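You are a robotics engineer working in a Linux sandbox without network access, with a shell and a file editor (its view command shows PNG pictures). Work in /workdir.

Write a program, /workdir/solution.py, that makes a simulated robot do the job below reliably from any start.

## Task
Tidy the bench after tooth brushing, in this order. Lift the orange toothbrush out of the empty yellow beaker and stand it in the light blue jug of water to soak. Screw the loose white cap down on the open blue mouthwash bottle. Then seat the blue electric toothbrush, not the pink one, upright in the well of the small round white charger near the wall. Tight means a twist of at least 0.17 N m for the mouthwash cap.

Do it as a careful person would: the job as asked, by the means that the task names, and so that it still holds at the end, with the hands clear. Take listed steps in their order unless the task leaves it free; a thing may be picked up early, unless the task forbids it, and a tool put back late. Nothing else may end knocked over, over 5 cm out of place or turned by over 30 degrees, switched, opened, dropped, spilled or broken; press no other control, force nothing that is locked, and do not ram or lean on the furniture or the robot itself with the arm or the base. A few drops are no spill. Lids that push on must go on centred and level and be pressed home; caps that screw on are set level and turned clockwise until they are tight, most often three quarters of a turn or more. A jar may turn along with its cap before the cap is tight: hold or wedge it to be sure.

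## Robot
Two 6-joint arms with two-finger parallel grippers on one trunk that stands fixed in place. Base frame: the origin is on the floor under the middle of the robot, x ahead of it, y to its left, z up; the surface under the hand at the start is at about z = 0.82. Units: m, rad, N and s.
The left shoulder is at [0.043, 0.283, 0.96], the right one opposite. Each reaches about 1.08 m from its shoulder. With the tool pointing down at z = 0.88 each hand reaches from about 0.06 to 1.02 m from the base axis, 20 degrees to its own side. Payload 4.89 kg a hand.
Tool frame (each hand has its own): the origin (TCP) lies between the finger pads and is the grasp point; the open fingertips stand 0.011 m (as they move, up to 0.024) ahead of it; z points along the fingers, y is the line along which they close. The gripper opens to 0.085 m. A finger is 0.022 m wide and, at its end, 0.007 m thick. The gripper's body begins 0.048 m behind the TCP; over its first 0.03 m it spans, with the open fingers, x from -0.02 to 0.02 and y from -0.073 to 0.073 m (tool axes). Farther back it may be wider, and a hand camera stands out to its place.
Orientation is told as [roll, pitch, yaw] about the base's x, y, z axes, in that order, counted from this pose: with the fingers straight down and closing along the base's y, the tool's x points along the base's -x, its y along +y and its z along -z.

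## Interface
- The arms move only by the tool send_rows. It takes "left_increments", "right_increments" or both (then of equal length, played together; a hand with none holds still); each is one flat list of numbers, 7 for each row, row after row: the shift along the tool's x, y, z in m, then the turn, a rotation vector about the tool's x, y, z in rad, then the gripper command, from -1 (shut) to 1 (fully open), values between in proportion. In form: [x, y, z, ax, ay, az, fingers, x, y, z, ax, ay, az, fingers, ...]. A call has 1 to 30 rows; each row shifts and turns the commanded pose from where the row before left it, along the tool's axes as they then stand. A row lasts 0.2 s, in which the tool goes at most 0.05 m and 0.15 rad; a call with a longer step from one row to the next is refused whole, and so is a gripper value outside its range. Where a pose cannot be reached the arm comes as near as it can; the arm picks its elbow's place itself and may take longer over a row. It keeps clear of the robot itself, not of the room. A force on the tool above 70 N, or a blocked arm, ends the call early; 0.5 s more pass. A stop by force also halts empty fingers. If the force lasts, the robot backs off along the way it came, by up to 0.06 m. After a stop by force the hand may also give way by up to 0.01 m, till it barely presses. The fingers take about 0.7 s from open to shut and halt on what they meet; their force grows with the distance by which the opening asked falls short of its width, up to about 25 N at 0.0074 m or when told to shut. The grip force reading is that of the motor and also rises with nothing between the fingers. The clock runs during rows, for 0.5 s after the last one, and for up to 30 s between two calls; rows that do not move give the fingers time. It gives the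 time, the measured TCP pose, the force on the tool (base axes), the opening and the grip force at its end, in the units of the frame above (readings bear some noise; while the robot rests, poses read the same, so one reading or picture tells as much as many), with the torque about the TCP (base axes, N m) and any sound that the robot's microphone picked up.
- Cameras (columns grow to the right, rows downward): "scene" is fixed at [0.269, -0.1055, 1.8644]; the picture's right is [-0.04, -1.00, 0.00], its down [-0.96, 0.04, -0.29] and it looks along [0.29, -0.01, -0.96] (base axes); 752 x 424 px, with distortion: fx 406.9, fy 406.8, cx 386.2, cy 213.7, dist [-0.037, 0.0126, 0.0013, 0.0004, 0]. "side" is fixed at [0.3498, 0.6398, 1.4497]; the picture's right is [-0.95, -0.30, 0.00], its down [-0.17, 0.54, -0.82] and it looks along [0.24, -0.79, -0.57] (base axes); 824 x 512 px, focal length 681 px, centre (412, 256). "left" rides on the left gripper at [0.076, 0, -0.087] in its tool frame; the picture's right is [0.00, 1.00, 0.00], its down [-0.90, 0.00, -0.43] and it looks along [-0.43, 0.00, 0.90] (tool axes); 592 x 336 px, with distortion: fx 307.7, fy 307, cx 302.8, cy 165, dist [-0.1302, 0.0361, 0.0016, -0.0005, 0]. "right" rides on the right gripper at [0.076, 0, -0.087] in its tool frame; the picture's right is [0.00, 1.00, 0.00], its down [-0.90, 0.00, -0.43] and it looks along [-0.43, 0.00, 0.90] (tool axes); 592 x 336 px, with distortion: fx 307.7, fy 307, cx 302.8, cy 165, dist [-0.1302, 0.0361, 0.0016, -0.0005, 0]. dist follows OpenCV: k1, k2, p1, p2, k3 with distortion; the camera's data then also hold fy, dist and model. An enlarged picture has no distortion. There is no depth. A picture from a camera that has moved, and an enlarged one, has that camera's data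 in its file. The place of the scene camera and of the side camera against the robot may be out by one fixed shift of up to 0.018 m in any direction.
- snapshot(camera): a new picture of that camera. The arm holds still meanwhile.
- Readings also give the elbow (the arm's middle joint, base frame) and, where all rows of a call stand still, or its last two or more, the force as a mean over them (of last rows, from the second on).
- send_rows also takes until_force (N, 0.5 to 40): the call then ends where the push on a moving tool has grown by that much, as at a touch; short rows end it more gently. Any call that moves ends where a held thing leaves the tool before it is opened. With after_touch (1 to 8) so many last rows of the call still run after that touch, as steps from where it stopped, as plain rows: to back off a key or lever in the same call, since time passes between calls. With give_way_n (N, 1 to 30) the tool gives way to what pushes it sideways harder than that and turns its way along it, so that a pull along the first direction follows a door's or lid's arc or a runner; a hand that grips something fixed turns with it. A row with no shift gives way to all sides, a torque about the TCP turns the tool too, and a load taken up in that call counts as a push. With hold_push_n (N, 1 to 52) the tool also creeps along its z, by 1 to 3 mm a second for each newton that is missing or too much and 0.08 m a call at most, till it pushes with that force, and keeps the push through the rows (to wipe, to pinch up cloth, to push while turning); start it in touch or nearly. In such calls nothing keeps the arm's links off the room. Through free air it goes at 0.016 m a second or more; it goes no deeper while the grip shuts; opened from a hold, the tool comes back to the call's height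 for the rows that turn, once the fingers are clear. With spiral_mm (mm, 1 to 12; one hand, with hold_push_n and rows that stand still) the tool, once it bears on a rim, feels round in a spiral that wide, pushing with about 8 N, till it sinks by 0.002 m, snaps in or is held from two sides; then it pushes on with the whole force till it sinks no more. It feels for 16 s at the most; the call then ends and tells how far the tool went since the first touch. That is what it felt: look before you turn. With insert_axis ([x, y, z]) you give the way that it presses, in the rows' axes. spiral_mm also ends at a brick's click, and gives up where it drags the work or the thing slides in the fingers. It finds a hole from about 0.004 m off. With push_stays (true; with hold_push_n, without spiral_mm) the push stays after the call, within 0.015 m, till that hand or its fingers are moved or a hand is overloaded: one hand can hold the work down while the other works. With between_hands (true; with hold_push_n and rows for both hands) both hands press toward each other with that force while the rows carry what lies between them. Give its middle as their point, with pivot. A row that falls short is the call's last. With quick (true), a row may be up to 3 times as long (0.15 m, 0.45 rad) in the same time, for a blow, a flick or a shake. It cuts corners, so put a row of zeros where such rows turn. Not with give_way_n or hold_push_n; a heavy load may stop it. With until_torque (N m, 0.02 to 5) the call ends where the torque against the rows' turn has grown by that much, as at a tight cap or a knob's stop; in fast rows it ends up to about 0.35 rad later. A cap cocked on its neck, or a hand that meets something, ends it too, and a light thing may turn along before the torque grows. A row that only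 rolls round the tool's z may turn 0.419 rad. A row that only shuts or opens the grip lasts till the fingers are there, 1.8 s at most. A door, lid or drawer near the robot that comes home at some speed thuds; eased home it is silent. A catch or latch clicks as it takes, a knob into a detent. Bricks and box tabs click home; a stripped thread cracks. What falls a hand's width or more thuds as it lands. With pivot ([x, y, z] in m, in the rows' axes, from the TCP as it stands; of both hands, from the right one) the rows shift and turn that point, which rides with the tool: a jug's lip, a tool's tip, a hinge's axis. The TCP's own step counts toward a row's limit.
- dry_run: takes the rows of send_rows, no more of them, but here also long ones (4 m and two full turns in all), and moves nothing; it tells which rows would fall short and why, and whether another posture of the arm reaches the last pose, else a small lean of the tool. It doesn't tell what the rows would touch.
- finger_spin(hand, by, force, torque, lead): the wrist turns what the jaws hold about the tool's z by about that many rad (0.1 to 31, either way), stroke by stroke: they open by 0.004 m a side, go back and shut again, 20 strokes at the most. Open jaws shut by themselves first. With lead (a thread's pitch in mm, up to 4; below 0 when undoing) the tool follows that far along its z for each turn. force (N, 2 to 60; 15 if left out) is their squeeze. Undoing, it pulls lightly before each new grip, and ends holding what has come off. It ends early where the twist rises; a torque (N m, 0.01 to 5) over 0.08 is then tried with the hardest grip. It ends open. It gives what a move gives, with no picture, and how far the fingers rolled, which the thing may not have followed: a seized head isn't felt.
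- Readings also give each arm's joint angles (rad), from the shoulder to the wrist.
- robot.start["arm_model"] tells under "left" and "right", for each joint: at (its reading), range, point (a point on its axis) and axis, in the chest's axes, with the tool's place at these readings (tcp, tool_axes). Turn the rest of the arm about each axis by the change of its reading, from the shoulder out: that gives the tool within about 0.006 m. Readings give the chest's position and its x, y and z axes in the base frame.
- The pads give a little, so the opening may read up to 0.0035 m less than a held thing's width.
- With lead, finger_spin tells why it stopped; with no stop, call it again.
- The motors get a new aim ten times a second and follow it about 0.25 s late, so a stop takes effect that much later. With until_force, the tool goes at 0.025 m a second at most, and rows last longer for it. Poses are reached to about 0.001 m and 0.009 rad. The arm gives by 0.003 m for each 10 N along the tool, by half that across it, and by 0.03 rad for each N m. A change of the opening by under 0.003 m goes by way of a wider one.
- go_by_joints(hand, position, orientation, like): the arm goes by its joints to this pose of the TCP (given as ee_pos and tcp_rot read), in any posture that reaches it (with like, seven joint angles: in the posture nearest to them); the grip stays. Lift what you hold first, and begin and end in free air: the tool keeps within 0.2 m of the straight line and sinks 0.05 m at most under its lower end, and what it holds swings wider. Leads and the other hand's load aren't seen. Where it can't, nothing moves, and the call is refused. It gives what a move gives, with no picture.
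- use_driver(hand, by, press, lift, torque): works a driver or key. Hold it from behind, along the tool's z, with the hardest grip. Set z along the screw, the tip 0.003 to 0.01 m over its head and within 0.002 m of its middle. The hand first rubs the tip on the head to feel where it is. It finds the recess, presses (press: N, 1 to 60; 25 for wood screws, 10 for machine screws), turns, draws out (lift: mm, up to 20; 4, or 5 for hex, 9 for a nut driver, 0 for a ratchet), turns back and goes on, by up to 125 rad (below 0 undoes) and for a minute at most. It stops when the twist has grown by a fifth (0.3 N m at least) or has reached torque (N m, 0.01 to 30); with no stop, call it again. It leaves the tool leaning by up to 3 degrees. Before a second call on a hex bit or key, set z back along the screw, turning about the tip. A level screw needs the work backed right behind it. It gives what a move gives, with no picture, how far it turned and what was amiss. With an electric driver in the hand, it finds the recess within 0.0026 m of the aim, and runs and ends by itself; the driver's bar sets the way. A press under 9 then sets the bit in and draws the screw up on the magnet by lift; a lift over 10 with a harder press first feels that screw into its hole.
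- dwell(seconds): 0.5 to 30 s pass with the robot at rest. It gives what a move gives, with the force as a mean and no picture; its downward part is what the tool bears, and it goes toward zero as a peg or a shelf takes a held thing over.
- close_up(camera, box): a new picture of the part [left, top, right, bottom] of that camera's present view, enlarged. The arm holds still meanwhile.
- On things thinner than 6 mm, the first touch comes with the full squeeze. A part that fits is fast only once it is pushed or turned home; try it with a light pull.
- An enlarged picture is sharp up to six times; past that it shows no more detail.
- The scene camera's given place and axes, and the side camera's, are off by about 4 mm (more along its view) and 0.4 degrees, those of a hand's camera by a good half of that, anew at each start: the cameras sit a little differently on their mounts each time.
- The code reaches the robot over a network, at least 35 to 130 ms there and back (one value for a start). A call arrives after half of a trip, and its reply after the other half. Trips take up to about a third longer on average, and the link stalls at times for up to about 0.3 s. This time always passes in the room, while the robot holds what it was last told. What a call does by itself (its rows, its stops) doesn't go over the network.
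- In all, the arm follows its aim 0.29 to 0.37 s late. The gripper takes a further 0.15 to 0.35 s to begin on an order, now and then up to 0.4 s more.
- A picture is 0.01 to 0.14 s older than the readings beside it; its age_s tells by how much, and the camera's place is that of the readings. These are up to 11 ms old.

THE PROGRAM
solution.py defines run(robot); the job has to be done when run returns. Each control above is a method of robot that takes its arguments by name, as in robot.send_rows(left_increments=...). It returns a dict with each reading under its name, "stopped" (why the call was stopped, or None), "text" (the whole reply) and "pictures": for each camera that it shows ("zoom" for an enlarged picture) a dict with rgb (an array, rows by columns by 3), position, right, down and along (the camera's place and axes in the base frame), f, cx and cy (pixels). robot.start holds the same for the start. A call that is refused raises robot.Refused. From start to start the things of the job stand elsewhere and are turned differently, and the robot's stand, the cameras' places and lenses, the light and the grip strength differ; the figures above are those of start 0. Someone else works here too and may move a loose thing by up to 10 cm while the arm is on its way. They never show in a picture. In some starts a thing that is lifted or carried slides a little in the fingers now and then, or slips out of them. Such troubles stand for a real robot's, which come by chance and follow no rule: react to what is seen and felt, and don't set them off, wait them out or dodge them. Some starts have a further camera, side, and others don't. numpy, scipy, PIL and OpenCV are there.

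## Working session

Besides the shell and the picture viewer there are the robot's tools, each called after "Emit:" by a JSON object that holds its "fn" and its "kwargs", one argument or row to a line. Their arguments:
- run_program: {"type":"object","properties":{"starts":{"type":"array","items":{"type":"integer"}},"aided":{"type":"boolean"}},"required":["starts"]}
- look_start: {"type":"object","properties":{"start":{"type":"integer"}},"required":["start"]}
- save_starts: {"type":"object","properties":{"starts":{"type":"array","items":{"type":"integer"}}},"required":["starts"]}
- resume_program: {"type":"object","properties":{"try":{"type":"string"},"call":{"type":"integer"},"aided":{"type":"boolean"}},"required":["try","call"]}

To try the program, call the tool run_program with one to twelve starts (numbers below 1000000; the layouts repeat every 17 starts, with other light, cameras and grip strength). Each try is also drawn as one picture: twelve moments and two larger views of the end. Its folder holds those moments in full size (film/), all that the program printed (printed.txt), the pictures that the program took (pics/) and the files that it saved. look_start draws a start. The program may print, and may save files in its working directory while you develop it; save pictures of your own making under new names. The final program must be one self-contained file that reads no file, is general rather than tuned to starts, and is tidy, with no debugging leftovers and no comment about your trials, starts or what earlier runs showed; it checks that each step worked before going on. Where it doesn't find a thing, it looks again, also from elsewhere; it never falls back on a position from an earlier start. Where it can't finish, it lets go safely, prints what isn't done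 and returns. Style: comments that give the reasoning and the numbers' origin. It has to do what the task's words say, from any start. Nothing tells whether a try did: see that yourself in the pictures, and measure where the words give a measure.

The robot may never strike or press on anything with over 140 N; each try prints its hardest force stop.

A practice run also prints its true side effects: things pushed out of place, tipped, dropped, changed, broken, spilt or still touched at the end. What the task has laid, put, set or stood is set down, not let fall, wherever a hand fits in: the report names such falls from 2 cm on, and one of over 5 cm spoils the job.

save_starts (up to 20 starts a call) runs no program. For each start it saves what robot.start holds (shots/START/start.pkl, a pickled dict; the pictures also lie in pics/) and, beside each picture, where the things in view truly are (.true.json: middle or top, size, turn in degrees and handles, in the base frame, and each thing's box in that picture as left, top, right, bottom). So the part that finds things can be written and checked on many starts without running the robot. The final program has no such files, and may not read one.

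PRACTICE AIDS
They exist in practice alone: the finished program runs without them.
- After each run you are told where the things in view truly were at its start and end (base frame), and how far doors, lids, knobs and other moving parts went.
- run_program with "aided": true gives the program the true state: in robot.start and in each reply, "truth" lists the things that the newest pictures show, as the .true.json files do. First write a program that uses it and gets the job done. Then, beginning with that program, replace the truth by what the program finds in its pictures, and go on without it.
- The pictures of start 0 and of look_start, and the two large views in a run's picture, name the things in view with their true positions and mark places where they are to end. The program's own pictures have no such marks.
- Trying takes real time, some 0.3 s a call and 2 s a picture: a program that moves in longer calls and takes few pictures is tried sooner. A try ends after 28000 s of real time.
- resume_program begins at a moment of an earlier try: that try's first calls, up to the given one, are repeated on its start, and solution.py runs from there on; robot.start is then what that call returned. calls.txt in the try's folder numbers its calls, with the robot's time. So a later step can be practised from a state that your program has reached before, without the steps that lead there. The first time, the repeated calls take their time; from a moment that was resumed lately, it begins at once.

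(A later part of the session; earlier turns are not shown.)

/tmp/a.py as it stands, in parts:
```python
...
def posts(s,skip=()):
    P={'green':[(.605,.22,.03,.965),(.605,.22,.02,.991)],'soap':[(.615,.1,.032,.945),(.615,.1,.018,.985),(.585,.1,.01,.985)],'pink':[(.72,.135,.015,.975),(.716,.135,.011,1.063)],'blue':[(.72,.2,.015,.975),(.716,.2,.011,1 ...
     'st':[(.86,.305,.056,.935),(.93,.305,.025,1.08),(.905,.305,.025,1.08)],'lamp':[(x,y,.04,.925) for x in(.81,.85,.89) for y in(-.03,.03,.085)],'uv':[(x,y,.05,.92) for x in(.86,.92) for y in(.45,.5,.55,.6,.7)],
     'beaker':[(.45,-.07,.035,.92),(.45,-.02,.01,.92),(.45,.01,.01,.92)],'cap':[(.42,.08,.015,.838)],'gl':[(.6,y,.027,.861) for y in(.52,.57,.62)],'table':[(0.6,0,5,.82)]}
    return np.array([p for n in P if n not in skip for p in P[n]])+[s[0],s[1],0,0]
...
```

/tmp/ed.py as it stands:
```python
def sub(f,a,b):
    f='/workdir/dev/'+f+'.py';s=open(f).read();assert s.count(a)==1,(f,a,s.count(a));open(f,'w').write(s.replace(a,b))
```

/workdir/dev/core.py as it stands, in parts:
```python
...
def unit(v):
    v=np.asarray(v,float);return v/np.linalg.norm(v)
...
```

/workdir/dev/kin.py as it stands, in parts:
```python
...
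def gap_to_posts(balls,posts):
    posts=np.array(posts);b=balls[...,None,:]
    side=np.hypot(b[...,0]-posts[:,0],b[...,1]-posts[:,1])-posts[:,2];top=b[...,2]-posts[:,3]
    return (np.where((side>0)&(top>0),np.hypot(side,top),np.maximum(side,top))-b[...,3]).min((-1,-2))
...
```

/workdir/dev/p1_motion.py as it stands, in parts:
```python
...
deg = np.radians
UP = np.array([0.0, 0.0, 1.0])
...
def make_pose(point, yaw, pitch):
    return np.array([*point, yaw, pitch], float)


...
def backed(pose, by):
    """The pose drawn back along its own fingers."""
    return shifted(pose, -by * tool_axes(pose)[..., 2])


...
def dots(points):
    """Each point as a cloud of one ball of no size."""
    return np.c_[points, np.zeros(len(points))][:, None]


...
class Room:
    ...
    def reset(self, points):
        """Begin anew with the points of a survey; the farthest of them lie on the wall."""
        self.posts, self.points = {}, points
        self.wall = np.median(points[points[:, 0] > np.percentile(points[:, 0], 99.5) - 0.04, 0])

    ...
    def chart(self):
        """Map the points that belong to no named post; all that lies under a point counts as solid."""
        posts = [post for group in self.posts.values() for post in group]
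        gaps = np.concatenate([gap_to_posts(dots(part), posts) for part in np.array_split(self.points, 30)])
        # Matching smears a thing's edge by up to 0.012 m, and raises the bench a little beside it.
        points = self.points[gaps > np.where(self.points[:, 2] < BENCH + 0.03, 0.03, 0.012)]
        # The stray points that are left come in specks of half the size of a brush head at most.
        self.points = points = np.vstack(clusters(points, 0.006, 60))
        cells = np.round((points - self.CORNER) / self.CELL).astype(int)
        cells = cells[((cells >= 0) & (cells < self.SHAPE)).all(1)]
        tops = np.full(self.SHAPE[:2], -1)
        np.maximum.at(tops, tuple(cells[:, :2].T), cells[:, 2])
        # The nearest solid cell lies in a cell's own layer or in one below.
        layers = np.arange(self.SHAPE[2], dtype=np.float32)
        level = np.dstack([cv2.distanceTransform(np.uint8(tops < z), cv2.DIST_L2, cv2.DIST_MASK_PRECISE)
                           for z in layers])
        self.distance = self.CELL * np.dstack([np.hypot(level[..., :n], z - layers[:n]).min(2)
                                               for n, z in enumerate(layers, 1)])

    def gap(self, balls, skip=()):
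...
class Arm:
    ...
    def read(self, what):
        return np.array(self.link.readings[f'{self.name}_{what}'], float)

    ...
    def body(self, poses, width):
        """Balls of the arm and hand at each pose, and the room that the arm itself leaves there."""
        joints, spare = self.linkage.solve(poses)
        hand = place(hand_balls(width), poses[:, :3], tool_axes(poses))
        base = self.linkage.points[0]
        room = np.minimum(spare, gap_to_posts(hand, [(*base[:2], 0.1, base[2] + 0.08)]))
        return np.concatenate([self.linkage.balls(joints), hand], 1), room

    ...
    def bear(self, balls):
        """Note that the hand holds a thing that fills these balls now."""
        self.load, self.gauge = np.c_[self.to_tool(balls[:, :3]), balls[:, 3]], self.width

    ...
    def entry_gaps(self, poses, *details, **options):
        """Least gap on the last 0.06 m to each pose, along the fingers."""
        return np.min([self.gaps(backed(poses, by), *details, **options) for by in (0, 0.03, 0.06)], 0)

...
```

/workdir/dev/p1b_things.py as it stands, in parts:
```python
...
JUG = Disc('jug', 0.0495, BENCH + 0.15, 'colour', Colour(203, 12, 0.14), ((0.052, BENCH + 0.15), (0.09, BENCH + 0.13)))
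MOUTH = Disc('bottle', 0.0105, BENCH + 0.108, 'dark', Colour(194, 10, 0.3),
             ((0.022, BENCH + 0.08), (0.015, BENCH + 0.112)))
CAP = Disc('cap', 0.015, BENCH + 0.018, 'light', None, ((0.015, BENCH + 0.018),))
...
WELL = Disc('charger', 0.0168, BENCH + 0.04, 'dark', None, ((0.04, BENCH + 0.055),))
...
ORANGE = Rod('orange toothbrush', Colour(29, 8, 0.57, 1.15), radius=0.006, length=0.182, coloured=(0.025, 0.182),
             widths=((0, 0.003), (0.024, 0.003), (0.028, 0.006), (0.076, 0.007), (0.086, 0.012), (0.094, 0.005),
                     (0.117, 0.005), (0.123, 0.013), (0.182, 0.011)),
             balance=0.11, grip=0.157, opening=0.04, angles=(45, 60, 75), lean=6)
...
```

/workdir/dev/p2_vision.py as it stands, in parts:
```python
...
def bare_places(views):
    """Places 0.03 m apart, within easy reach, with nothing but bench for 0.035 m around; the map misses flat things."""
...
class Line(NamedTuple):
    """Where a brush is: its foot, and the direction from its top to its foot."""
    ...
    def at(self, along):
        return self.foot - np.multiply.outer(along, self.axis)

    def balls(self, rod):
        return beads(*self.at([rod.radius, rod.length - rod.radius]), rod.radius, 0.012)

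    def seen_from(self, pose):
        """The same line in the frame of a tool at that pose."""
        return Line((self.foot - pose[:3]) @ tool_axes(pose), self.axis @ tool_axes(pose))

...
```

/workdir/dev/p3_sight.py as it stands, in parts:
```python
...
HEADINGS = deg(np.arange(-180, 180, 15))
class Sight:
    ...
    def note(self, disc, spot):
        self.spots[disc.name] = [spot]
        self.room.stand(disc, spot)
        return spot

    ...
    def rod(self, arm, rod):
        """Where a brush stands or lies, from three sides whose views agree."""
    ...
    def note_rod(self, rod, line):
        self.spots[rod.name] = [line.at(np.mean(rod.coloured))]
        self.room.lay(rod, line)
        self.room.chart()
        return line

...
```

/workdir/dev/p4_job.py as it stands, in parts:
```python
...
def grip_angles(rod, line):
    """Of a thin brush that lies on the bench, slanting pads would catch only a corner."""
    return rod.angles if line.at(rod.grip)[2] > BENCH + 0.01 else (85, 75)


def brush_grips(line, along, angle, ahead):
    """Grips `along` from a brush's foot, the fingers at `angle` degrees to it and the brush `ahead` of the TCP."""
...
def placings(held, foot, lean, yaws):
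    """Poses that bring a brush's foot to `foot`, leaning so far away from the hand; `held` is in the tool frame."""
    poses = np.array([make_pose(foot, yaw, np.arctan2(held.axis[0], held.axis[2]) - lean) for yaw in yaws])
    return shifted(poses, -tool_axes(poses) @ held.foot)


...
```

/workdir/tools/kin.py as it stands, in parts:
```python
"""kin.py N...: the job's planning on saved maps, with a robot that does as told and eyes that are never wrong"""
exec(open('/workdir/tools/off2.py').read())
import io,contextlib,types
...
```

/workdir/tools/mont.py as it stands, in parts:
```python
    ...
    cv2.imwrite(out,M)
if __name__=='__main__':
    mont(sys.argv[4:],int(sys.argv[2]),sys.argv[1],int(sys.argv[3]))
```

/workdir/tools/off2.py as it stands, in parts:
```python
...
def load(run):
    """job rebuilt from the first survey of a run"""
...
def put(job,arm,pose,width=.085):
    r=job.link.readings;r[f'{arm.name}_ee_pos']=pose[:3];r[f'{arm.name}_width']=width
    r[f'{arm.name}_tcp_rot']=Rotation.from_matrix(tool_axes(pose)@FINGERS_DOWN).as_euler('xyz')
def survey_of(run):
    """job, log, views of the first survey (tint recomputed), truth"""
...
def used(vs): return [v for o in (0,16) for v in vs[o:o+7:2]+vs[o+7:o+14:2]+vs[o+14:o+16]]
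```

```bash
cd /workdir; sed -n 400,622p dev/p1_motion.py
```

```text
        joints, spare = self.linkage.solve(poses)
        hand = place(hand_balls(width), poses[:, :3], tool_axes(poses))
        base = self.linkage.points[0]
        room = np.minimum(spare, gap_to_posts(hand, [(*base[:2], 0.1, base[2] + 0.08)]))
        return np.concatenate([self.linkage.balls(joints), hand], 1), room

    @functools.lru_cache
    def body_at(self, pose, width):
        return self.body(np.array([pose]), width)[0][0]

    @property
    def balls(self):
        """The arm as it stands."""
        return self.body_at(tuple(self.pose), self.width)

    def bear(self, balls):
        """Note that the hand holds a thing that fills these balls now."""
        self.load, self.gauge = np.c_[self.to_tool(balls[:, :3]), balls[:, 3]], self.width

    def carried(self, poses):
        """Balls of the held thing at each pose; none for an empty hand."""
        return place(np.zeros((0, 4)) if self.load is None else self.load, poses[:, :3], tool_axes(poses))

    def gaps(self, poses, width=None, skip=(), other=None):
        """Least distance at each pose to the room and to the other arm; below 0 where out of reach."""
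        balls, room = self.body(poses, width or self.asked or self.width)
        gap = np.minimum(room, self.room.gap(balls, skip))
        if self.load is not None and 'load' not in skip:
            gap = np.minimum(gap, self.room.gap(self.carried(poses), (*skip, 'bench')))
        if 'arm' not in skip:
            # The other arm's place is known exactly, and the balls of both are drawn generously.
            if other is None:
                other = np.vstack([self.other.balls, *self.other.carried(self.other.pose[None])])
            gap = np.minimum(gap, gap_to_balls(np.concatenate([balls, self.carried(poses)], 1), other) + 0.006)
        return gap

    def entry_gaps(self, poses, *details, **options):
        """Least gap on the last 0.06 m to each pose, along the fingers."""
        return np.min([self.gaps(backed(poses, by), *details, **options) for by in (0, 0.03, 0.06)], 0)

    def route(self, goal, narrow):
        """A way from here to the goal as (pose, least gap on the leg to it) for each leg, or None.

        The stations are the two ends, each also drawn back, drawn in and lifted, and a few
        hubs. A leg costs its length, and more the narrower it is. It is taken to be as roomy
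        as its stations till the cheapest way uses it; only then is it tested.
        """
        ends = np.array([self.pose, goal])
        offsets = itertools.product((0, 0.06), (0, 0.08, 0.18), (0, 0.04, 0.1, 0.17, 0.25, 0.33))
        inward = unit((self.linkage.points[0] - ends[:, :3]) * [1, 1, 0])
        stations = self.linkage.unwound(np.vstack([shifted(backed(ends, back), drawn * inward + rise * UP)
                                                   for back, drawn, rise in offsets]))
        # High up and well within reach, the hand can make any turn and the elbow stays off the mast.
        hubs = [make_pose([x, np.clip(y, -0.45, 0.45), 1.25], yaw, pitch)
                for _, y, _, yaw, pitch in np.linspace(*stations[:2], 3) for x in (0.47, 0.58)]
        stations = np.vstack([stations, hubs])
        room = self.gaps(stations)
        least = np.full((len(stations), 1), narrow)
        least[0] = min(narrow, room[0] - 0.002)         # it may begin as narrow as the arm now stands
        gaps = np.minimum.outer(room, room)
        lengths = np.linalg.norm((stations[:, None] - stations) * [1, 1, 1, 0.12, 0.12], axis=2) + 0.02
        alike, tested = np.exp(-lengths / 0.15), np.zeros_like(gaps, bool)
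        while True:
            usable = (gaps >= least) & (tested | (tested.sum() < 150))      # after that many tests, make do
            costs = np.where(usable, lengths * (1 + ((ROOMY - gaps) / 0.012).clip(0) ** 3), np.inf)
            before, path = dijkstra(costs, indices=0, return_predecessors=True)[1], [1]
            if before[1] < 0:
                return None
            while path[0]:
                path.insert(0, before[path[0]])
            legs = list(zip(path, path[1:]))
            untested = [leg for leg in legs if not tested[leg]]
            if not untested:
                balked = self.balks(stations[path])
                if balked is None:
                    return [(stations[b], gaps[a, b]) for a, b in legs]
                gaps[legs[balked]] = -np.inf
            for a, b in untested:
                gaps[a, b], tested[a, b] = self.gaps(dense(stations[[a, b]], 0.015, 0.1)).min(), True
                if gaps[a, b] < min(room[a], room[b]) - 0.01:               # the legs beside it will be no better
                    lengths += 0.1 * np.outer(alike[a], alike[b])

    def balks(self, way):
        """The number of the first leg on which the robot itself says that it would fall short, or None."""
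        count = 30 // (len(way) - 1)
        poses = np.vstack([np.linspace(a, b, count + 1)[1:] for a, b in zip(way, way[1:])])
        text = self.send(self.rows(poses), 'dry_run')['text']
        short = re.search(r'fall short: row (\d+)', text)
        #DBG
        if short: print('   balks', text[:60], text[text.index('('):][:70])
        #END
        return short and (int(short[1]) - 1) // count

    # ----- moving -----
    def rows(self, poses):
        """The steps from the measured pose through the poses, each along the tool's axes as they then stand."""
        point, axes, rows = self.read('ee_pos'), self.axes, []
        for pose, new in zip(poses, tool_axes(poses)):
            rows.append([*(pose[:3] - point) @ axes, *Rotation.from_matrix(axes.T @ new).as_rotvec()])
            point, axes = pose[:3], new
        return rows

    def send(self, rows, control='send_rows', **options):
        grip = 2 * self.asked / FULL_OPEN - 1
        flat = [float(value) for row in rows for value in (*row, grip)]
        return self.link.call(control, **{f'{self.name}_increments': flat}, **options)

    def follow(self, way, step=0.04, swing=0.13, **options):
        """Play straight legs from the present pose through `way`; returns why it stopped, if it did."""
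        poses = dense([make_pose(self.pose[:3], way[0][3] + wrap(self.pose[3] - way[0][3]), self.pose[4]), *way],
                      step, swing)[1:]
        # A call drifts by up to a fiftieth of its length, but starts from the measured pose. Of 12 steps,
        # or 29 tiny ones, that is little against the gap that set the step. A still row lets the arm settle.
        count = 12 if step > 0.005 else 29
        for first in range(0, len(poses), count):
            part = poses[first:first + count]
            stopped = self.send(self.rows(part) + [np.zeros(6)], **options)['stopped']
            if stopped or self.miss(part[-1]) > 0.007 + step / 4:
                return stopped or 'it fell short'
        return None

    def miss(self, pose):
        """How far the hand is off a pose, a turn counting as it would 0.15 m from the TCP."""
        twist = Rotation.from_matrix(self.axes.T @ tool_axes(pose)).magnitude()
        return max(np.linalg.norm(pose[:3] - self.pose[:3]), 0.15 * twist)

    def move(self, *way, **options):
        stopped = self.follow(way, **options)
        if stopped:
            raise Trouble(f'the {self.name} arm did not arrive: {stopped}')

    def settle(self, pose, within=0.0008):
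        """Long moves land 1 to 2 mm off, short ones 0.5 mm: creep onto the pose."""
        for _ in range(3):
            if self.miss(pose) < within:
                break
            self.move(pose)

    def close_in(self, grip):
        """The last stretch to a grip; a thing that has just been moved into the way gets only a nudge."""
        self.move(grip, step=0.005, until_force=8)
        self.settle(grip)

    def try_travel(self, goal, narrow=NARROW):
        """Go to the goal if there is a clear way; says whether there was."""
        legs = self.route(goal, narrow)
        #DBG
        print(f'   {self.name} travel to', np.round(goal[:3], 3), np.degrees(goal[3:]).round(), 'gaps', legs and [round(float(g), 3) for _, g in legs], 't', self.link.readings['t'])
        #END
        for station, gap in legs or []:
            self.trail.append(self.pose)
            # Slow down where it is narrow, and with a load.
            step = np.clip(gap + 0.008, 0.012, 0.04 if self.load is None else 0.025)
            way = dense([self.linkage.unwound(self.pose[None])[0], station], step, 3.3 * step)
            self.move(*way[1:], step=1.1 * step, swing=3.6 * step)
        return bool(legs)

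    def travel(self, goal):
        self.travel_to_best(goal[None], np.zeros(1))

    def travel_to_best(self, poses, scores, narrow=NARROW):
        """Go to the best of the poses to which there is a way, if need be once the other arm has made room."""
        for _ in range(2):
            left = np.array(scores, float)
            for _ in range(8):
                best = int(np.argmax(left))
                if left[best] == -np.inf:
                    break
                if self.try_travel(poses[best], narrow):
                    return best
                # What blocks the way to one pose blocks that to its neighbours too.
                left[(np.linalg.norm((poses - poses[best])[:, :3], axis=1) < 0.1)
                     & (np.abs(wrap(poses[:, 3] - poses[best, 3])) < 0.4)] = -np.inf
            if not self.other.make_room():
                break
        raise Trouble(f'there is no clear way for the {self.name} arm')

    @property
    def berth(self):
        """High up and out to its own side, clear of the bench and of the other arm's work."""
        return make_pose([0.35, 0.6 * self.side, 1.2], 0, 0)

    @property
    def parked(self):
        return self.miss(self.berth) < 0.01

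    def try_park(self):
        """Go to the berth, backing out the way it came till a way there shows; says whether one did."""
        self.asked, back = FULL_OPEN, self.trail[-10:]
        while not (self.parked or self.try_travel(self.berth)):
            if not back:
                return False
            self.try_travel(back.pop())
        self.trail = []
        return True

    def make_room(self):
        """Park for the other arm's sake; says whether that changed anything."""
        return self.load is None and not self.parked and self.try_park()

    def park(self):
        if not (self.try_park() or self.other.make_room() and self.try_park()):
            raise Trouble(f'the {self.name} arm finds no way out')

    def rise(self):
        """Straight up: the one way that is safe when the map is out of date."""
        way = np.array([raised(self.pose, by) for by in np.arange(0, 0.16, 0.01)])
        gaps = self.gaps(way)
        free = np.logical_and.accumulate((gaps > min(ROOMY / 2, gaps[0] - 0.002)) & (way[:, 2] < 1.2))
        if free[1]:
            self.move(way[free][-1], step=0.02)

    def set_fingers(self, width):
        self.asked = width
        self.send([np.zeros(6)] * 2)
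        return self.width

    def feel_down(self, depth, force):
        """Sink by up to `depth` till the push grows by `force`; says whether it did.

        A stop takes effect 0.3 s late, so rows of 1.2 mm overshoot by under 2 mm.
        """
        return self.follow([raised(self.pose, -depth)], step=0.0012, until_force=force)
```

```bash
cd /workdir; grep -n "grip 0\|Trouble\|  rod orange.*\] (\[" runs/036_start401/dbg.txt | cut -c1-150 | head -40; cat > /tmp/g1.py <<'EOF'
exec(open('/workdir/tools/off2.py').read())
import matplotlib; matplotlib.use('Agg'); import matplotlib.pyplot as plt
job,log=load('036_start401')
PP=[e['points'] for e in log if 'points' in e]
fig,ax=plt.subplots(len(PP),3,figsize=(15,3.2*len(PP)))
for a,p in zip(ax,PP):
    q=p[(abs(p[:,0]-.45)<.08)&(abs(p[:,1]+.05)<.15)]
    a[0].scatter(q[:,1],q[:,0],c=q[:,2],s=2,vmin=.82,vmax=1.0,cmap='jet');a[1].scatter(q[:,1],q[:,2],c=q[:,0],s=2,cmap='jet');a[2].scatter(q[:,0],q[:,2],c=q[:,1],s=2,cmap='jet')
    for x in a:x.set_aspect('equal')
plt.tight_layout();plt.savefig('/workdir/out/m.png',dpi=70)
EOF
python3 /tmp/g1.py 2>&1 | tail -3
```

```text
74:  rod orange toothbrush [ 0.4495 -0.1636  0.9132  0.4492 -0.0726  0.9147  0.449   0.0184  0.9162] ([0.45, -0.072, 0.918], -90.0, 0)
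75:    grip 0.008 [ 90. -44.] -0.002 stand 0.044
76:    grip 0.013 [ 90. -44.] -0.002 stand 0.044
77:    grip 0.008 [ 90. -29.] -0.002 stand 0.044
78:    grip 0.013 [ 90. -29.] -0.002 stand 0.044
79:    grip 0.008 [ 90. -14.] -0.002 stand 0.044
80:    grip 0.013 [ 90. -14.] -0.002 stand 0.044
84:Trouble in standing the orange toothbrush in the jug: there is no open place to lay the orange toothbrush down.
150:  rod orange toothbrush [ 0.4495 -0.1637  0.9116  0.451  -0.0727  0.9113  0.4524  0.0183  0.911 ] ([0.45, -0.071, 0.918], -91.0, 0)
151:    grip 0.008 [ 89. -45.] -0.004 stand 0.044
152:    grip 0.013 [ 89. -45.] -0.001 stand 0.044
153:    grip 0.008 [ 89. -30.] -0.001 stand 0.044
154:    grip 0.013 [ 89. -30.] -0.001 stand 0.044
155:    grip 0.008 [ 89. -15.] 0.001 stand 0.044
156:    grip 0.013 [ 89. -15.] -0.0 stand 0.044
157:Trouble in standing the orange toothbrush in the jug: there is no room to grip the orange toothbrush.
227:  rod orange toothbrush [ 0.4487 -0.1639  0.913   0.4494 -0.0729  0.9141  0.4501  0.0181  0.9152] ([0.45, -0.071, 0.918], -91.0, 0)
228:    grip 0.008 [ 90. -44.] 0.005 stand 0.044
229:    grip 0.013 [ 90. -44.] 0.006 stand 0.044
230:    grip 0.008 [ 90. -29.] 0.005 stand 0.044
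231:    grip 0.013 [ 90. -29.] 0.009 stand 0.044
232:    grip 0.008 [ 90. -14.] 0.005 stand 0.044
233:    grip 0.013 [ 90. -14.] 0.008 stand 0.044
238:Trouble in standing the orange toothbrush in the jug: the right arm did not arrive: the held thing left the tool.
303:  rod orange toothbrush [ 0.4489 -0.1641  0.9134  0.4499 -0.0731  0.9124  0.4509  0.0179  0.9113] ([0.449, -0.071, 0.918], -90.0, 0)
304:    grip 0.008 [ 89. -46.] 0.005 stand 0.044
305:    grip 0.013 [ 89. -46.] 0.008 stand 0.044
306:    grip 0.008 [ 89. -31.] 0.006 stand 0.044
307:    grip 0.013 [ 89. -31.] 0.008 stand 0.044
308:    grip 0.008 [ 89. -16.] 0.007 stand 0.044
309:    grip 0.013 [ 89. -16.] 0.008 stand 0.044
406:    grip 0.008 [-98.  48.] 0.031 stand 0.037
407:    grip 0.013 [-98.  48.] 0.035 stand 0.038
408:    grip 0.008 [-98.  58.] 0.031 stand 0.039
409:    grip 0.013 [-98.  58.] 0.035 stand 0.039
410:    grip 0.008 [-98.  42.] 0.031 stand 0.036
411:    grip 0.013 [-98.  42.] 0.034 stand 0.037
    import matplotlib; matplotlib.use('Agg'); import matplotlib.pyplot as plt
    ^^^^^^^^^^^^^^^^^
ModuleNotFoundError: No module named 'matplotlib'
```

```bash
cd /workdir; for f in runs/03[456]_start*; do echo $f $(grep -m6 "grip 0.0" $f/dbg.txt | awk '{for(i=1;i<=NF;i++) if($i=="stand") printf "%s ", $(i-1)}'); done; cat tools/mont.py; cat > /tmp/g1.py <<'EOF'
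exec(open('/workdir/tools/off2.py').read())
def plot(q,i,j,k,ri,rj,rk,s=2000):
    im=np.full((int((rj[1]-rj[0])*s),int((ri[1]-ri[0])*s),3),255,np.uint8)
    for g in np.arange(np.ceil(ri[0]*50)/50,ri[1],.02): cv2.line(im,(int((g-ri[0])*s),0),(int((g-ri[0])*s),999),(225,)*3); cv2.putText(im,'%.2f'%g,(int((g-ri[0])*s),10),0,.3,(0,0,0))
    for g in np.arange(np.ceil(rj[0]*50)/50,rj[1],.02): cv2.line(im,(0,int((rj[1]-g)*s)),(999,int((rj[1]-g)*s)),(225,)*3); cv2.putText(im,'%.2f'%g,(0,int((rj[1]-g)*s)),0,.3,(0,0,0))
    q=q[np.argsort(q[:,k])]
    col=cv2.applyColorMap(((q[:,k]-rk[0])/(rk[1]-rk[0])*255).clip(0,255).astype(np.uint8)[:,None],cv2.COLORMAP_JET)[:,0]
    for p,c in zip(q,col): cv2.circle(im,(int((p[i]-ri[0])*s),int((rj[1]-p[j])*s)),2,c.tolist(),-1)
    return im
def three(p,c):
    X=(c[0]-.08,c[0]+.08);Y=(c[1]-.12,c[1]+.17);Z=(.82,.98)
    q=p[(p[:,0]>X[0])&(p[:,0]<X[1])&(p[:,1]>Y[0])&(p[:,1]<Y[1])]
    ims=[plot(q,1,0,2,Y,X,Z),plot(q,1,2,0,Y,Z,X),plot(q[q[:,1]>c[1]+.055],0,2,1,X,Z,Y)]
    h=min(i.shape[0] for i in ims); return np.hstack([i[:h] for i in ims])
if __name__=='__main__':
  job,log=load(sys.argv[1])
  PP=[e['points'] for e in log if 'points' in e][:3]
  cv2.imwrite('/workdir/out/m.png',np.vstack([three(p,[.45,-.072]) for p in PP]))
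EOF
python3 /tmp/g1.py 036_start401 2>&1 | tail -3
```

```text
runs/034_start115 -0.166 -0.166 -0.131 -0.131 -0.167 -0.166
runs/034_start334 0.008 0.011 0.008 0.011 0.01 0.011
runs/034_start355 0.007 0.012 0.008 0.011 0.01 0.011
runs/034_start358 0.011 0.015 0.012 0.015 0.014 0.015
runs/034_start363 0.006 0.01 0.007 0.01 0.009 0.01
runs/034_start364 0.01 0.014 0.01 0.014 0.011 0.013
runs/035_start115 0.008 0.012 0.009 0.012 0.01 0.012
runs/035_start304 0.01 0.014 0.009 0.014 0.011 0.013
runs/035_start309 0.013 0.016 0.014 0.016 0.016 0.017
runs/035_start339 0.011 0.015 0.011 0.014 0.013 0.015
runs/035_start353 0.008 0.011 0.008 0.011 0.01 0.011
runs/035_start363 0.007 0.01 0.008 0.01 0.009 0.01
runs/035_start364 0.008 0.012 0.008 0.012 0.009 0.011
runs/035_start399 0.012 0.015 0.012 0.015 0.013 0.015
runs/036_start115 0.007 0.011 0.008 0.01 0.009 0.011
runs/036_start309 0.009 0.013 0.009 0.013 0.011 0.013
runs/036_start353 0.009 0.013 0.009 0.013 0.01 0.012
runs/036_start364 0.008 0.012 0.008 0.012 0.009 0.011
runs/036_start401 -0.002 -0.002 -0.002 -0.002 -0.002 -0.002
runs/036_start402 0.009 0.014 0.009 0.013 0.01 0.013
import sys,cv2,numpy as np
def mont(files,cols,out,w=None,labels=None):
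    ims=[cv2.imread(f) if isinstance(f,str) else f for f in files]
    if w is None: w=ims[0].shape[1]
    ims=[cv2.resize(i,(w,int(i.shape[0]*w/i.shape[1])),interpolation=cv2.INTER_AREA if w<i.shape[1] else cv2.INTER_CUBIC) for i in ims]
    h=max(i.shape[0] for i in ims)
    rows=(len(ims)+cols-1)//cols
    M=np.zeros((rows*h,cols*w,3),np.uint8)
    for k,i in enumerate(ims):
        i=i.copy()
        l=labels[k] if labels else (files[k][-32:] if isinstance(files[k],str) else str(k))
        cv2.putText(i,l,(3,14),0,0.45,(0,0,0),3);cv2.putText(i,l,(3,14),0,0.45,(0,255,255),1)
        M[k//cols*h:k//cols*h+i.shape[0],k%cols*w:k%cols*w+w]=i
    cv2.imwrite(out,M)
if __name__=='__main__':
    mont(sys.argv[4:],int(sys.argv[2]),sys.argv[1],int(sys.argv[3]))
```

View /workdir/out/m.png

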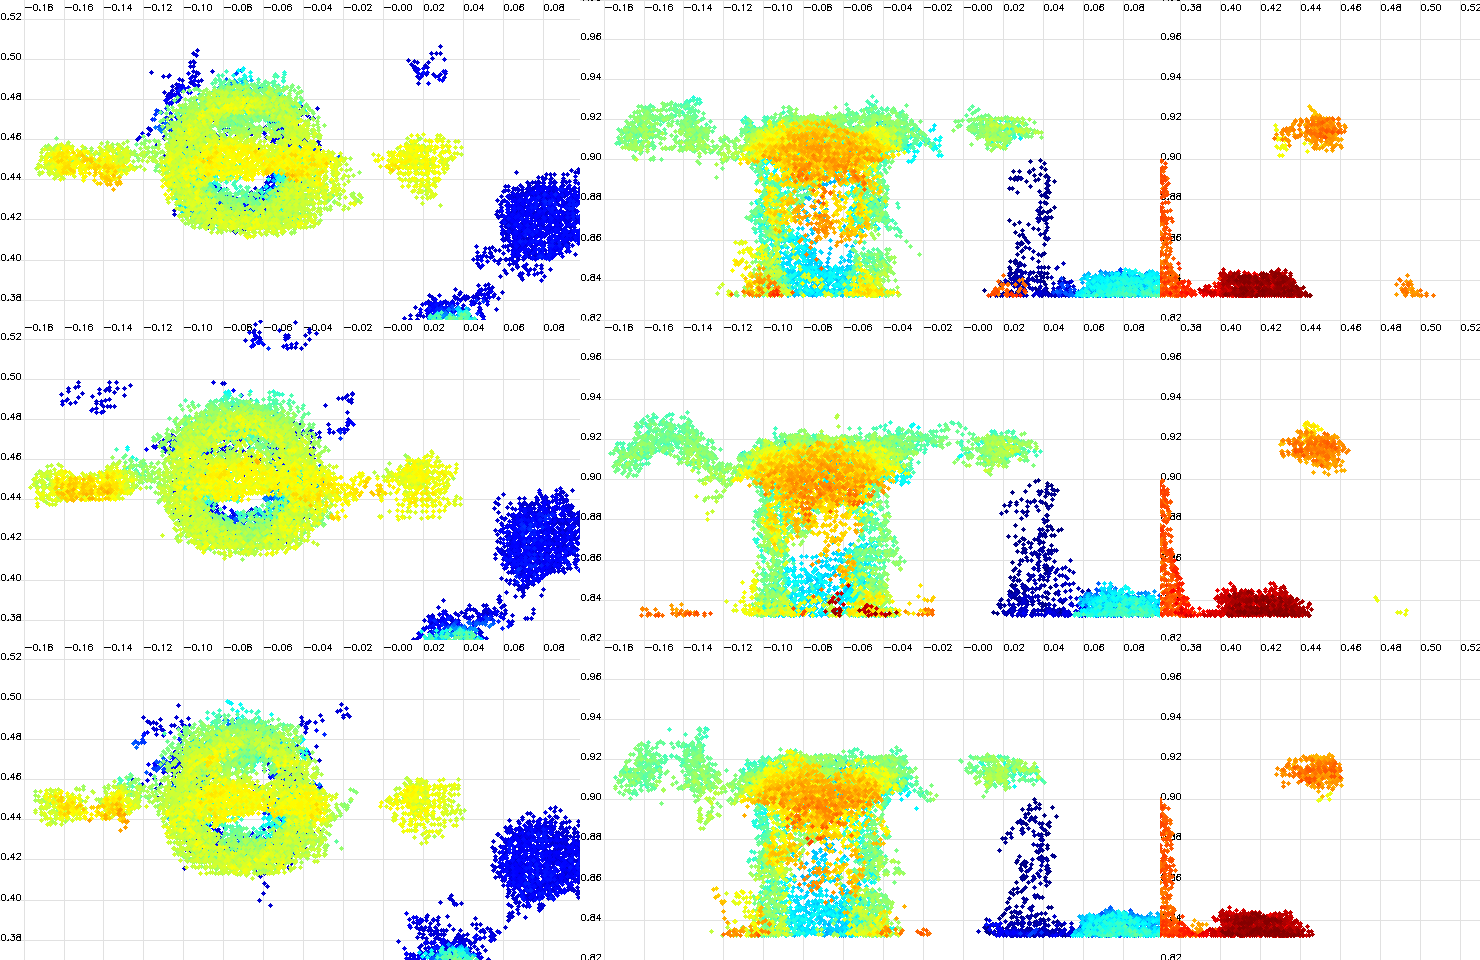

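```bash
cd /workdir; cat > /tmp/g2.py <<'EOF'
exec(open('/workdir/tools/off2.py').read())
import io,contextlib,glob
def state(run,k=0,line=None):
    with contextlib.redirect_stdout(io.StringIO()): job,log,vs,T=survey_of(run)
    txt=open(f'/workdir/runs/{run}/dbg.txt').read()
    P=[e['points'] for e in log if 'points' in e][k]; job.room.reset(P.astype(float)); job.sight.bare=bare_places(used(vs))
    for d in (MOUTH,CAP,JUG,WELL):
        m=re.findall(r'survey %s \[\((\[.*?\])'%d.name,txt)
        if m: job.sight.note(d,np.array(eval(m[min(k,len(m)-1)])))
    v=np.array(re.findall(r'\n  rod orange toothbrush \[(.*?)\]',txt)[k].split(),float).reshape(3,3)
    line=Line(v[0],unit(v[0]-v[2])); job.sight.note_rod(ORANGE,line)
    for a in job.arms: put(job,a,a.berth)
    return job,line
if __name__=='__main__':
  for run,k in (('036_start401',0),('036_start401',1),('036_start401',2),('035_start363',0),('035_start399',0)):
    job,line=state(run,k); arm=job.arms[1]
    print(run,k,len(job.sight.bare),[[round(float(arm.entry_gaps(brush_grips(line,.157+o,45,a),.04,(ORANGE.name,)).max()),3) for a in (.008,.013)] for o in (0,.005,.009,.013)])
  job,line=state('036_start401',0); arm=job.arms[1]; rod=ORANGE
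  put(job,arm,make_pose([.449,-.125,.927],deg(90),deg(1)),.006); held=line.seen_from(arm.pose); arm.asked=0; arm.bear(line.balls(rod)); job.room.posts.pop(rod.name); put(job,arm,make_pose([.449,-.125,.987],deg(90),deg(1)),.006)
  along=.04; print(held)
  for spot in job.sight.bare:
    poses=placings(Line(held.at(along), held.axis), spot + rod.radius * UP, np.pi / 2, HEADINGS)
    later=np.vstack([brush_grips(laid, rod.grip, grip_angles(rod, laid)[0], 0.008) for laid in map(held.placed, poses)])
    a,b=arm.entry_gaps(poses, rod.opening), arm.entry_gaps(later, rod.opening, ('load',))
    print(spot[:2].round(2),a.max().round(3),b.max().round(3),np.minimum(a,b).max().round(3),poses[0,2].round(3),end=' | ')
EOF
python3 /tmp/g2.py 2>&1 | cut -c1-2500
```

```text
036_start401 0 127 [[-0.002, -0.002], [-0.002, 0.0], [0.0, 0.003], [0.003, 0.006]]
036_start401 1 127 [[-0.004, -0.001], [-0.002, -0.004], [-0.004, -0.003], [-0.005, -0.004]]
036_start401 2 127 [[0.005, 0.006], [0.004, 0.003], [0.001, 0.002], [-0.0, -0.0]]
035_start363 0 106 [[0.007, 0.01], [0.011, 0.015], [0.015, 0.019], [0.019, 0.023]]
035_start399 0 110 [[0.012, 0.015], [0.016, 0.02], [0.02, 0.023], [0.023, 0.027]]
Line(foot=array([ 0.0388, -0.0005,  0.0131]), axis=array([ 1.    , -0.0027, -0.001 ]))
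[ 0.53 -0.36] -0.012 0.017 -0.015 0.839 | [ 0.5  -0.33] -0.017 0.017 -0.022 0.839 | [ 0.53 -0.33] -0.002 0.017 -0.004 0.839 | [ 0.41 -0.3 ] -0.026 0.017 -0.03 0.839 | [ 0.44 -0.3 ] -0.022 0.017 -0.027 0.839 | [ 0.47 -0.3 ] -0.012 0.017 -0.017 0.839 | [ 0.5 -0.3] -0.001 0.017 -0.004 0.839 | [ 0.53 -0.3 ] 0.01 0.017 0.01 0.839 | [ 0.41 -0.27] 0.003 0.017 -0.007 0.839 | [ 0.44 -0.27] 0.004 0.017 -0.0 0.839 | [ 0.47 -0.27] 0.009 0.017 0.007 0.839 | [ 0.5  -0.27] 0.01 0.017 0.01 0.839 | [ 0.53 -0.27] 0.01 0.017 0.01 0.839 | [ 0.56 -0.27] 0.009 0.017 0.009 0.839 | [ 0.59 -0.27] -0.006 0.017 -0.007 0.839 | [ 0.41 -0.24] 0.01 0.017 0.01 0.839 | [ 0.44 -0.24] 0.01 0.017 0.01 0.839 | [ 0.47 -0.24] 0.01 0.017 0.01 0.839 | [ 0.5  -0.24] 0.01 0.017 0.01 0.839 | [ 0.53 -0.24] 0.01 0.017 0.004 0.839 | [ 0.56 -0.24] 0.003 0.017 0.003 0.839 | [ 0.59 -0.24] -0.006 0.017 -0.01 0.839 | [ 0.41 -0.21] 0.01 0.017 0.01 0.839 | [ 0.44 -0.21] 0.01 0.017 0.01 0.839 | [ 0.47 -0.21] 0.01 0.017 0.01 0.839 | [ 0.5  -0.21] 0.01 0.017 0.01 0.839 | [ 0.53 -0.21] 0.01 0.007 0.006 0.839 | [ 0.56 -0.21] 0.007 0.015 0.007 0.839 | [ 0.41 -0.18] 0.01 0.017 0.01 0.839 | [ 0.44 -0.18] 0.01 0.017 0.01 0.839 | [ 0.53 -0.18] 0.01 0.017 0.01 0.839 | [ 0.56 -0.18] 0.004 0.017 0.004 0.839 | [ 0.56 -0.15] 0.009 0.017 0.004 0.839 | [ 0.56 -0.12] 0.01 0.017 0.009 0.839 | [ 0.59 -0.12] 0.002 0.017 0.002 0.839 | [ 0.68 -0.09] 0.006 0.008 -0.002 0.839 | [ 0.71 -0.09] 0.004 -0.007 -0.007 0.839 | [0.56 0.03] -0.002 0.017 -0.002 0.839 | [0.59 0.03] -0.006 0.017 -0.006 0.839 | [0.62 0.03] -0.005 0.017 -0.007 0.839 | [0.53 0.06] -0.001 0.017 -0.006 0.839 | [0.5  0.09] 0.009 0.017 0.008 0.839 | [0.53 0.09] -0.019 0.017 -0.02 0.839 | [0.5  0.12] 0.01 0.017 0.01 0.839 | [0.53 0.12] -0.014 0.017 -0.014 0.839 | [0.41 0.15] 0.01 0.017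 0.01 0.839 | [0.44 0.15] 0.01 0.017 0.01 0.839 | [0.47 0.15] 0.01 0.017 0.01 0.839 | [0.5  0.15] 0.01 0.017 0.01 0.839 | [0.53 0.15] 0.006 0.017 0.004 0.839 | [0.41 0.18] 0.01 0.017 0.01 0.839 | [0.44 0.18] 0.01 0.017 0.01 0.839 | [0.47 0.18] 0.01 0.017 0.01 0.839 | [0.5  0.18] 0.01 0.017 0.01 0.839 | [0.53 0.18] 0.005 0.017 0.005 0.839 | [0.41 0.21] 0.01 0.017 0.01 0.839 | [0.44 0.21] 0.01 0.017 0.01 0.839 | [0.47 0.21] 0.01 0.017 0.01 0.839 | [0.5  0.21] 0.01 0.017 0.006 0.839 | [0.53 0.21] -0.002 0.017 -0.003 0.839 | [0.41 0.24] 0.01 0.017 0.01 0.839 | [0.44 0.24] 0.01 0.017 0.01 0.839 | [0.47 0.24] 0.01 0.017 0.01 0.839 | [0.5  0.24] 0.01 0.017 0.01 0.839 | [0.53 0.24] -0.0 0.017 -0.00
```

```bash
cd /workdir; cat > /tmp/g3.py <<'EOF'
__name__='x'
exec(open('/tmp/g2.py').read()); exec(open('/tmp/g1.py').read().split('\n',1)[1])
ims=[]
for k in (0,1,2):
    job,line=state('036_start401',k); arm=job.arms[1]; P=job.room.points
    for o in (0,.009):
        g=brush_grips(line,.157+o,45,.013)
        for by in (0,.03,.06):
            b=arm.body(backed(g,by),.04)[0][0]; gg=job.room.gap(b[:,None],(ORANGE.name,)); i=gg.argmin()
            d=np.hypot(np.hypot(*(P-b[i,:3])[:,:2].T),(b[i,2]-P[:,2]).clip(0)); print(k,o,by,gg.min().round(3),b[i].round(3),P[d.argmin()].round(3),(d.min()-b[i,3]).round(3))
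    ims.append(three(P,[.42,-.072]))
cv2.imwrite('/workdir/out/m.png',np.vstack(ims))
EOF
python3 /tmp/g3.py 2>&1 | cut -c1-250
```

```text
0 0 0 -0.002 [ 0.423 -0.013  0.916  0.007] [ 0.428 -0.015  0.917] -0.002
0 0 0.03 0.023 [0.423 0.008 0.938 0.007] [ 0.428 -0.015  0.917] 0.024
0 0 0.06 0.04 [-0.043 -0.328  0.96   0.1  ] [ 0.416 -0.095  0.911] 0.417
0 0.009 0 0.003 [ 0.423 -0.004  0.917  0.007] [ 0.429 -0.012  0.911] 0.004
0 0.009 0.03 0.03 [0.423 0.017 0.938 0.007] [ 0.428 -0.015  0.917] 0.031
0 0.009 0.06 0.04 [-0.043 -0.329  0.96   0.1  ] [ 0.416 -0.095  0.911] 0.418
1 0 0 -0.001 [0.426 0.001 0.912 0.007] [ 0.432 -0.001  0.912] -0.001
1 0 0.03 0.002 [0.426 0.016 0.926 0.007] [0.431 0.022 0.92 ] 0.003
1 0 0.06 0.02 [0.427 0.037 0.947 0.007] [0.435 0.028 0.919] 0.023
1 0.009 0 -0.003 [0.426 0.003 0.905 0.007] [0.43  0.007 0.918] -0.001
1 0.009 0.03 0.002 [0.426 0.025 0.926 0.007] [0.432 0.025 0.92 ] 0.001
1 0.009 0.06 0.024 [0.427 0.046 0.947 0.007] [0.438 0.033 0.919] 0.026
2 0 0 0.006 [0.423 0.008 0.923 0.007] [0.431 0.015 0.913] 0.007
2 0 0.03 0.008 [0.424 0.015 0.93  0.007] [0.429 0.021 0.916] 0.009
2 0 0.06 0.03 [0.424 0.036 0.951 0.007] [0.434 0.026 0.918] 0.029
2 0.009 0 0.002 [0.423 0.017 0.923 0.007] [0.429 0.021 0.916] 0.003
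2 0.009 0.03 0.008 [0.424 0.024 0.93  0.007] [0.429 0.021 0.916] 0.009
2 0.009 0.06 0.033 [0.424 0.045 0.952 0.007] [0.437 0.036 0.916] 0.032
```

View /workdir/out/m.png

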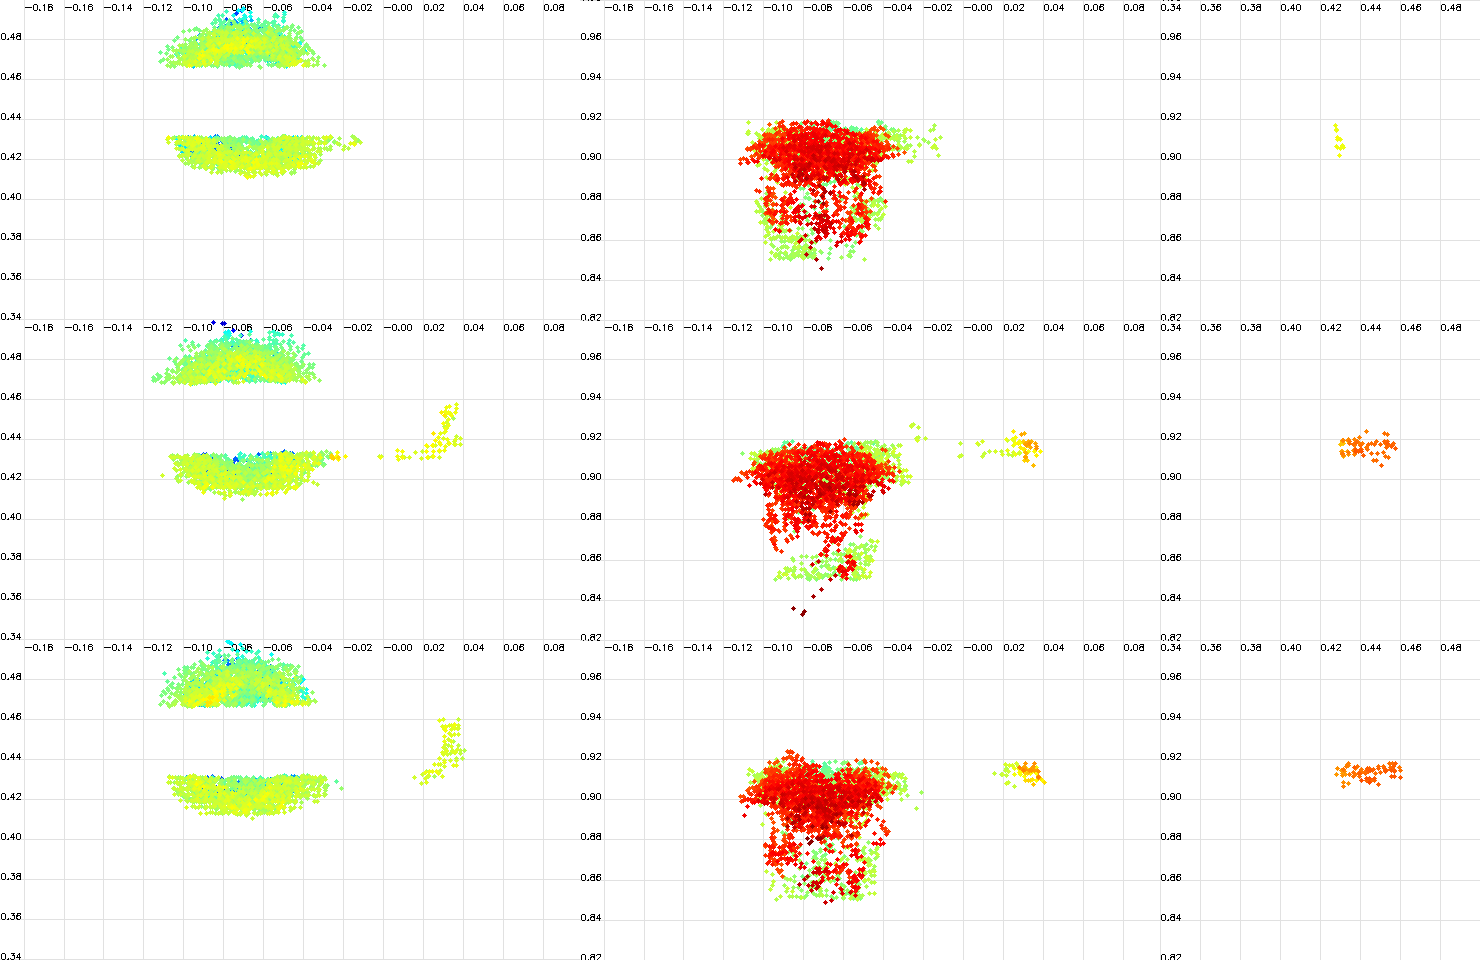

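```bash
cd /workdir; cat > /tmp/e2.py <<'EOF'
exec(open('/tmp/ed.py').read())
sub('p1_motion', """        posts = [post for group in self.posts.values() for post in group]
        gaps = np.concatenate([gap_to_posts(dots(part), posts) for part in np.array_split(self.points, 30)])
        # Matching smears a thing's edge by up to 0.012 m, and raises the bench a little beside it.
""", """        # Matching smears a thing's edge by up to 0.012 m, even the thinnest to 0.025 m from
        # its middle, and it raises the bench a little beside a thing.
        posts = [(x, y, max(radius, 0.013), top) for group in self.posts.values() for x, y, radius, top in group]
        gaps = np.concatenate([gap_to_posts(dots(part), posts) for part in np.array_split(self.points, 30)])
""")
EOF
python3 /tmp/e2.py; cat > /tmp/g4.py <<'EOF'
__name__='x'
exec(open('/tmp/g2.py').read())
for run,k in [('036_start401',k) for k in (0,1,2,3)]+[(r.split('/')[-1],0) for r in sorted(glob.glob('/workdir/runs/035_start*'))]:
    job,line=state(run,k); arm=job.arms[1]
    print(run,k,len(job.sight.bare),[[round(float(arm.entry_gaps(brush_grips(line,.157+o,45,a),.04,(ORANGE.name,)).max()),3) for a in (.008,.013)] for o in (0,.005,.009)],flush=True)
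EOF
python3 /tmp/g4.py; grep -n "rod orange\|Trouble\|survey orange\|grip 0" runs/036_start402/dbg.txt | cut -c1-170 | head -40
```

```text
036_start401 0 127 [[0.009, 0.013], [0.013, 0.017], [0.017, 0.021]]
036_start401 1 127 [[0.013, 0.016], [0.018, 0.021], [0.022, 0.025]]
036_start401 2 127 [[0.007, 0.011], [0.012, 0.016], [0.016, 0.02]]
036_start401 3 127 [[0.008, 0.013], [0.013, 0.017], [0.016, 0.021]]
035_start115 0 79 [[0.014, 0.017], [0.019, 0.022], [0.023, 0.026]]
035_start304 0 158 [[0.013, 0.017], [0.018, 0.022], [0.022, 0.026]]
035_start309 0 96 [[0.013, 0.017], [0.018, 0.022], [0.022, 0.026]]
035_start339 0 129 [[0.016, 0.02], [0.021, 0.025], [0.025, 0.029]]
035_start353 0 102 [[0.013, 0.016], [0.017, 0.021], [0.021, 0.025]]
035_start363 0 106 [[0.012, 0.016], [0.017, 0.021], [0.021, 0.024]]
035_start364 0 146 [[0.012, 0.016], [0.017, 0.02], [0.021, 0.024]]
035_start399 0 110 [[0.015, 0.019], [0.02, 0.024], [0.024, 0.028]]
39:   rod orange toothbrush 468 [[0.448, 0.0154, 0.9205], [0.4494, -0.1049, 0.9115]] len 0.121 std [0.0322 0.0188 0.0024] skew 0.036
45:  survey orange toothbrush [([0.449, -0.045, 0.916], None)] ([0.45, -0.072, 0.918], -90.0, 0)
59:   rod orange toothbrush 346 [[0.4492, 0.0152, 0.9145], [0.4498, -0.1267, 0.9124]] len 0.142 std [0.0369 0.0046 0.0023] skew 0.035
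68:  rod orange toothbrush [ 0.4492 -0.1642  0.9121  0.4492 -0.0732  0.9136  0.4491  0.0177  0.9151] ([0.45, -0.072, 0.918], -90.0, 0)
69:    grip 0.008 [ 90. -44.] 0.009 stand 0.044
70:    grip 0.013 [ 90. -44.] 0.014 stand 0.044
71:    grip 0.008 [ 90. -29.] 0.009 stand 0.044
72:    grip 0.013 [ 90. -29.] 0.013 stand 0.044
73:    grip 0.008 [ 90. -14.] 0.01 stand 0.044
74:    grip 0.013 [ 90. -14.] 0.013 stand 0.044
81:Trouble in standing the orange toothbrush in the jug: the right arm did not arrive: the held thing left the tool.
117:   rod orange toothbrush 115 [[0.3805, -0.0713, 0.8269], [0.389, -0.12, 0.8327]] len 0.05 std [0.013  0.0076 0.0018] skew -0.004
123:  survey orange toothbrush [([0.385, -0.096, 0.83], None)] ([0.398, -0.155, 0.827], -78.0, 0)
137:   rod orange toothbrush 238 [[0.3792, -0.0685, 0.8246], [0.3905, -0.1225, 0.8257]] len 0.055 std [0.015  0.0037 0.0027] skew -0.002
146:  rod orange toothbrush [ 0.4166 -0.2447  0.8221  0.3976 -0.1557  0.8232  0.3786 -0.0667  0.8243] ([0.398, -0.155, 0.827], -78.0, 0)
147:    grip 0.008 [102.  -4.] -0.014 stand 0.044
148:    grip 0.013 [102.  -4.] -0.013 stand 0.044
149:    grip 0.008 [102. -14.] -0.012 stand 0.044
150:    grip 0.013 [102. -14.] -0.012 stand 0.044
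151:Trouble in standing the orange toothbrush in the jug: there is no room to grip the orange toothbrush.
186:   rod orange toothbrush 111 [[0.3801, -0.0714, 0.8264], [0.3892, -0.12, 0.8322]] len 0.05 std [0.013  0.0072 0.0018] skew -0.004
192:  survey orange toothbrush [([0.385, -0.096, 0.829], None)] ([0.398, -0.155, 0.827], -78.0, 0)
206:   rod orange toothbrush 184 [[0.3912, -0.1192, 0.825], [0.3783, -0.068, 0.825]] len 0.053 std [0.0138 0.0035 0.0024] skew -0.004
215:  rod orange toothbrush [ 0.4168 -0.2447  0.8223  0.3977 -0.1557  0.8239  0.3786 -0.0668  0.8254] ([0.398, -0.155, 0.827], -78.0, 0)
216:    grip 0.008 [102.  -4.] -0.014 stand 0.044
217:    grip 0.013 [102.  -4.] -0.013 stand 0.044
218:    grip 0.008 [102. -14.] -0.016 stand 0.044
219:    grip 0.013 [102. -14.] -0.016 stand 0.044
220:Trouble in standing the orange toothbrush in the jug: there is no room to grip the orange toothbrush.
255:   rod orange toothbrush 116 [[0.3805, -0.0713, 0.8264], [0.3889, -0.1199, 0.8329]] len 0.05 std [0.0129 0.0075 0.0018] skew -0.004
261:  survey orange toothbrush [([0.385, -0.096, 0.83], None)] ([0.398, -0.155, 0.827], -78.0, 0)
275:   rod orange toothbrush 183 [[0.3916, -0.1217, 0.8241], [0.3787, -0.0679, 0.8254]] len 0.055 std [0.0146 0.0033 0.0024] skew -0.004
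284:  rod orange toothbrush [ 0.4171 -0.2449  0.8222  0.398  -0.1559  0.8238  0.3788 -0.067   0.8255] ([0.398, -0.155, 0.827], -78.0, 0)
285:    grip 0.008 [102.  -4.] -0.014 stand 0.044
286:    grip 0.013 [102.  -4.] -0.014 stand 0.044
287:    grip 0.008 [102. -14.] -0.012 stand 0.044
288:    grip 0.013 [102. -14.] -0.012 stand 0.044
289:Trouble in standing the orange toothbrush in the jug: there is no room to grip the orange toothbrush.
324:   rod orange toothbrush 113 [[0.3801, -0.0714, 0.8264], [0.3891, -0.12, 0.8325]] len 0.05 std [0.0132 0.0073 0.0018] skew -0.004
330:  survey orange toothbrush [([0.385, -0.096, 0.829], None)] ([0.398, -0.155, 0.827], -78.0, 0)
```

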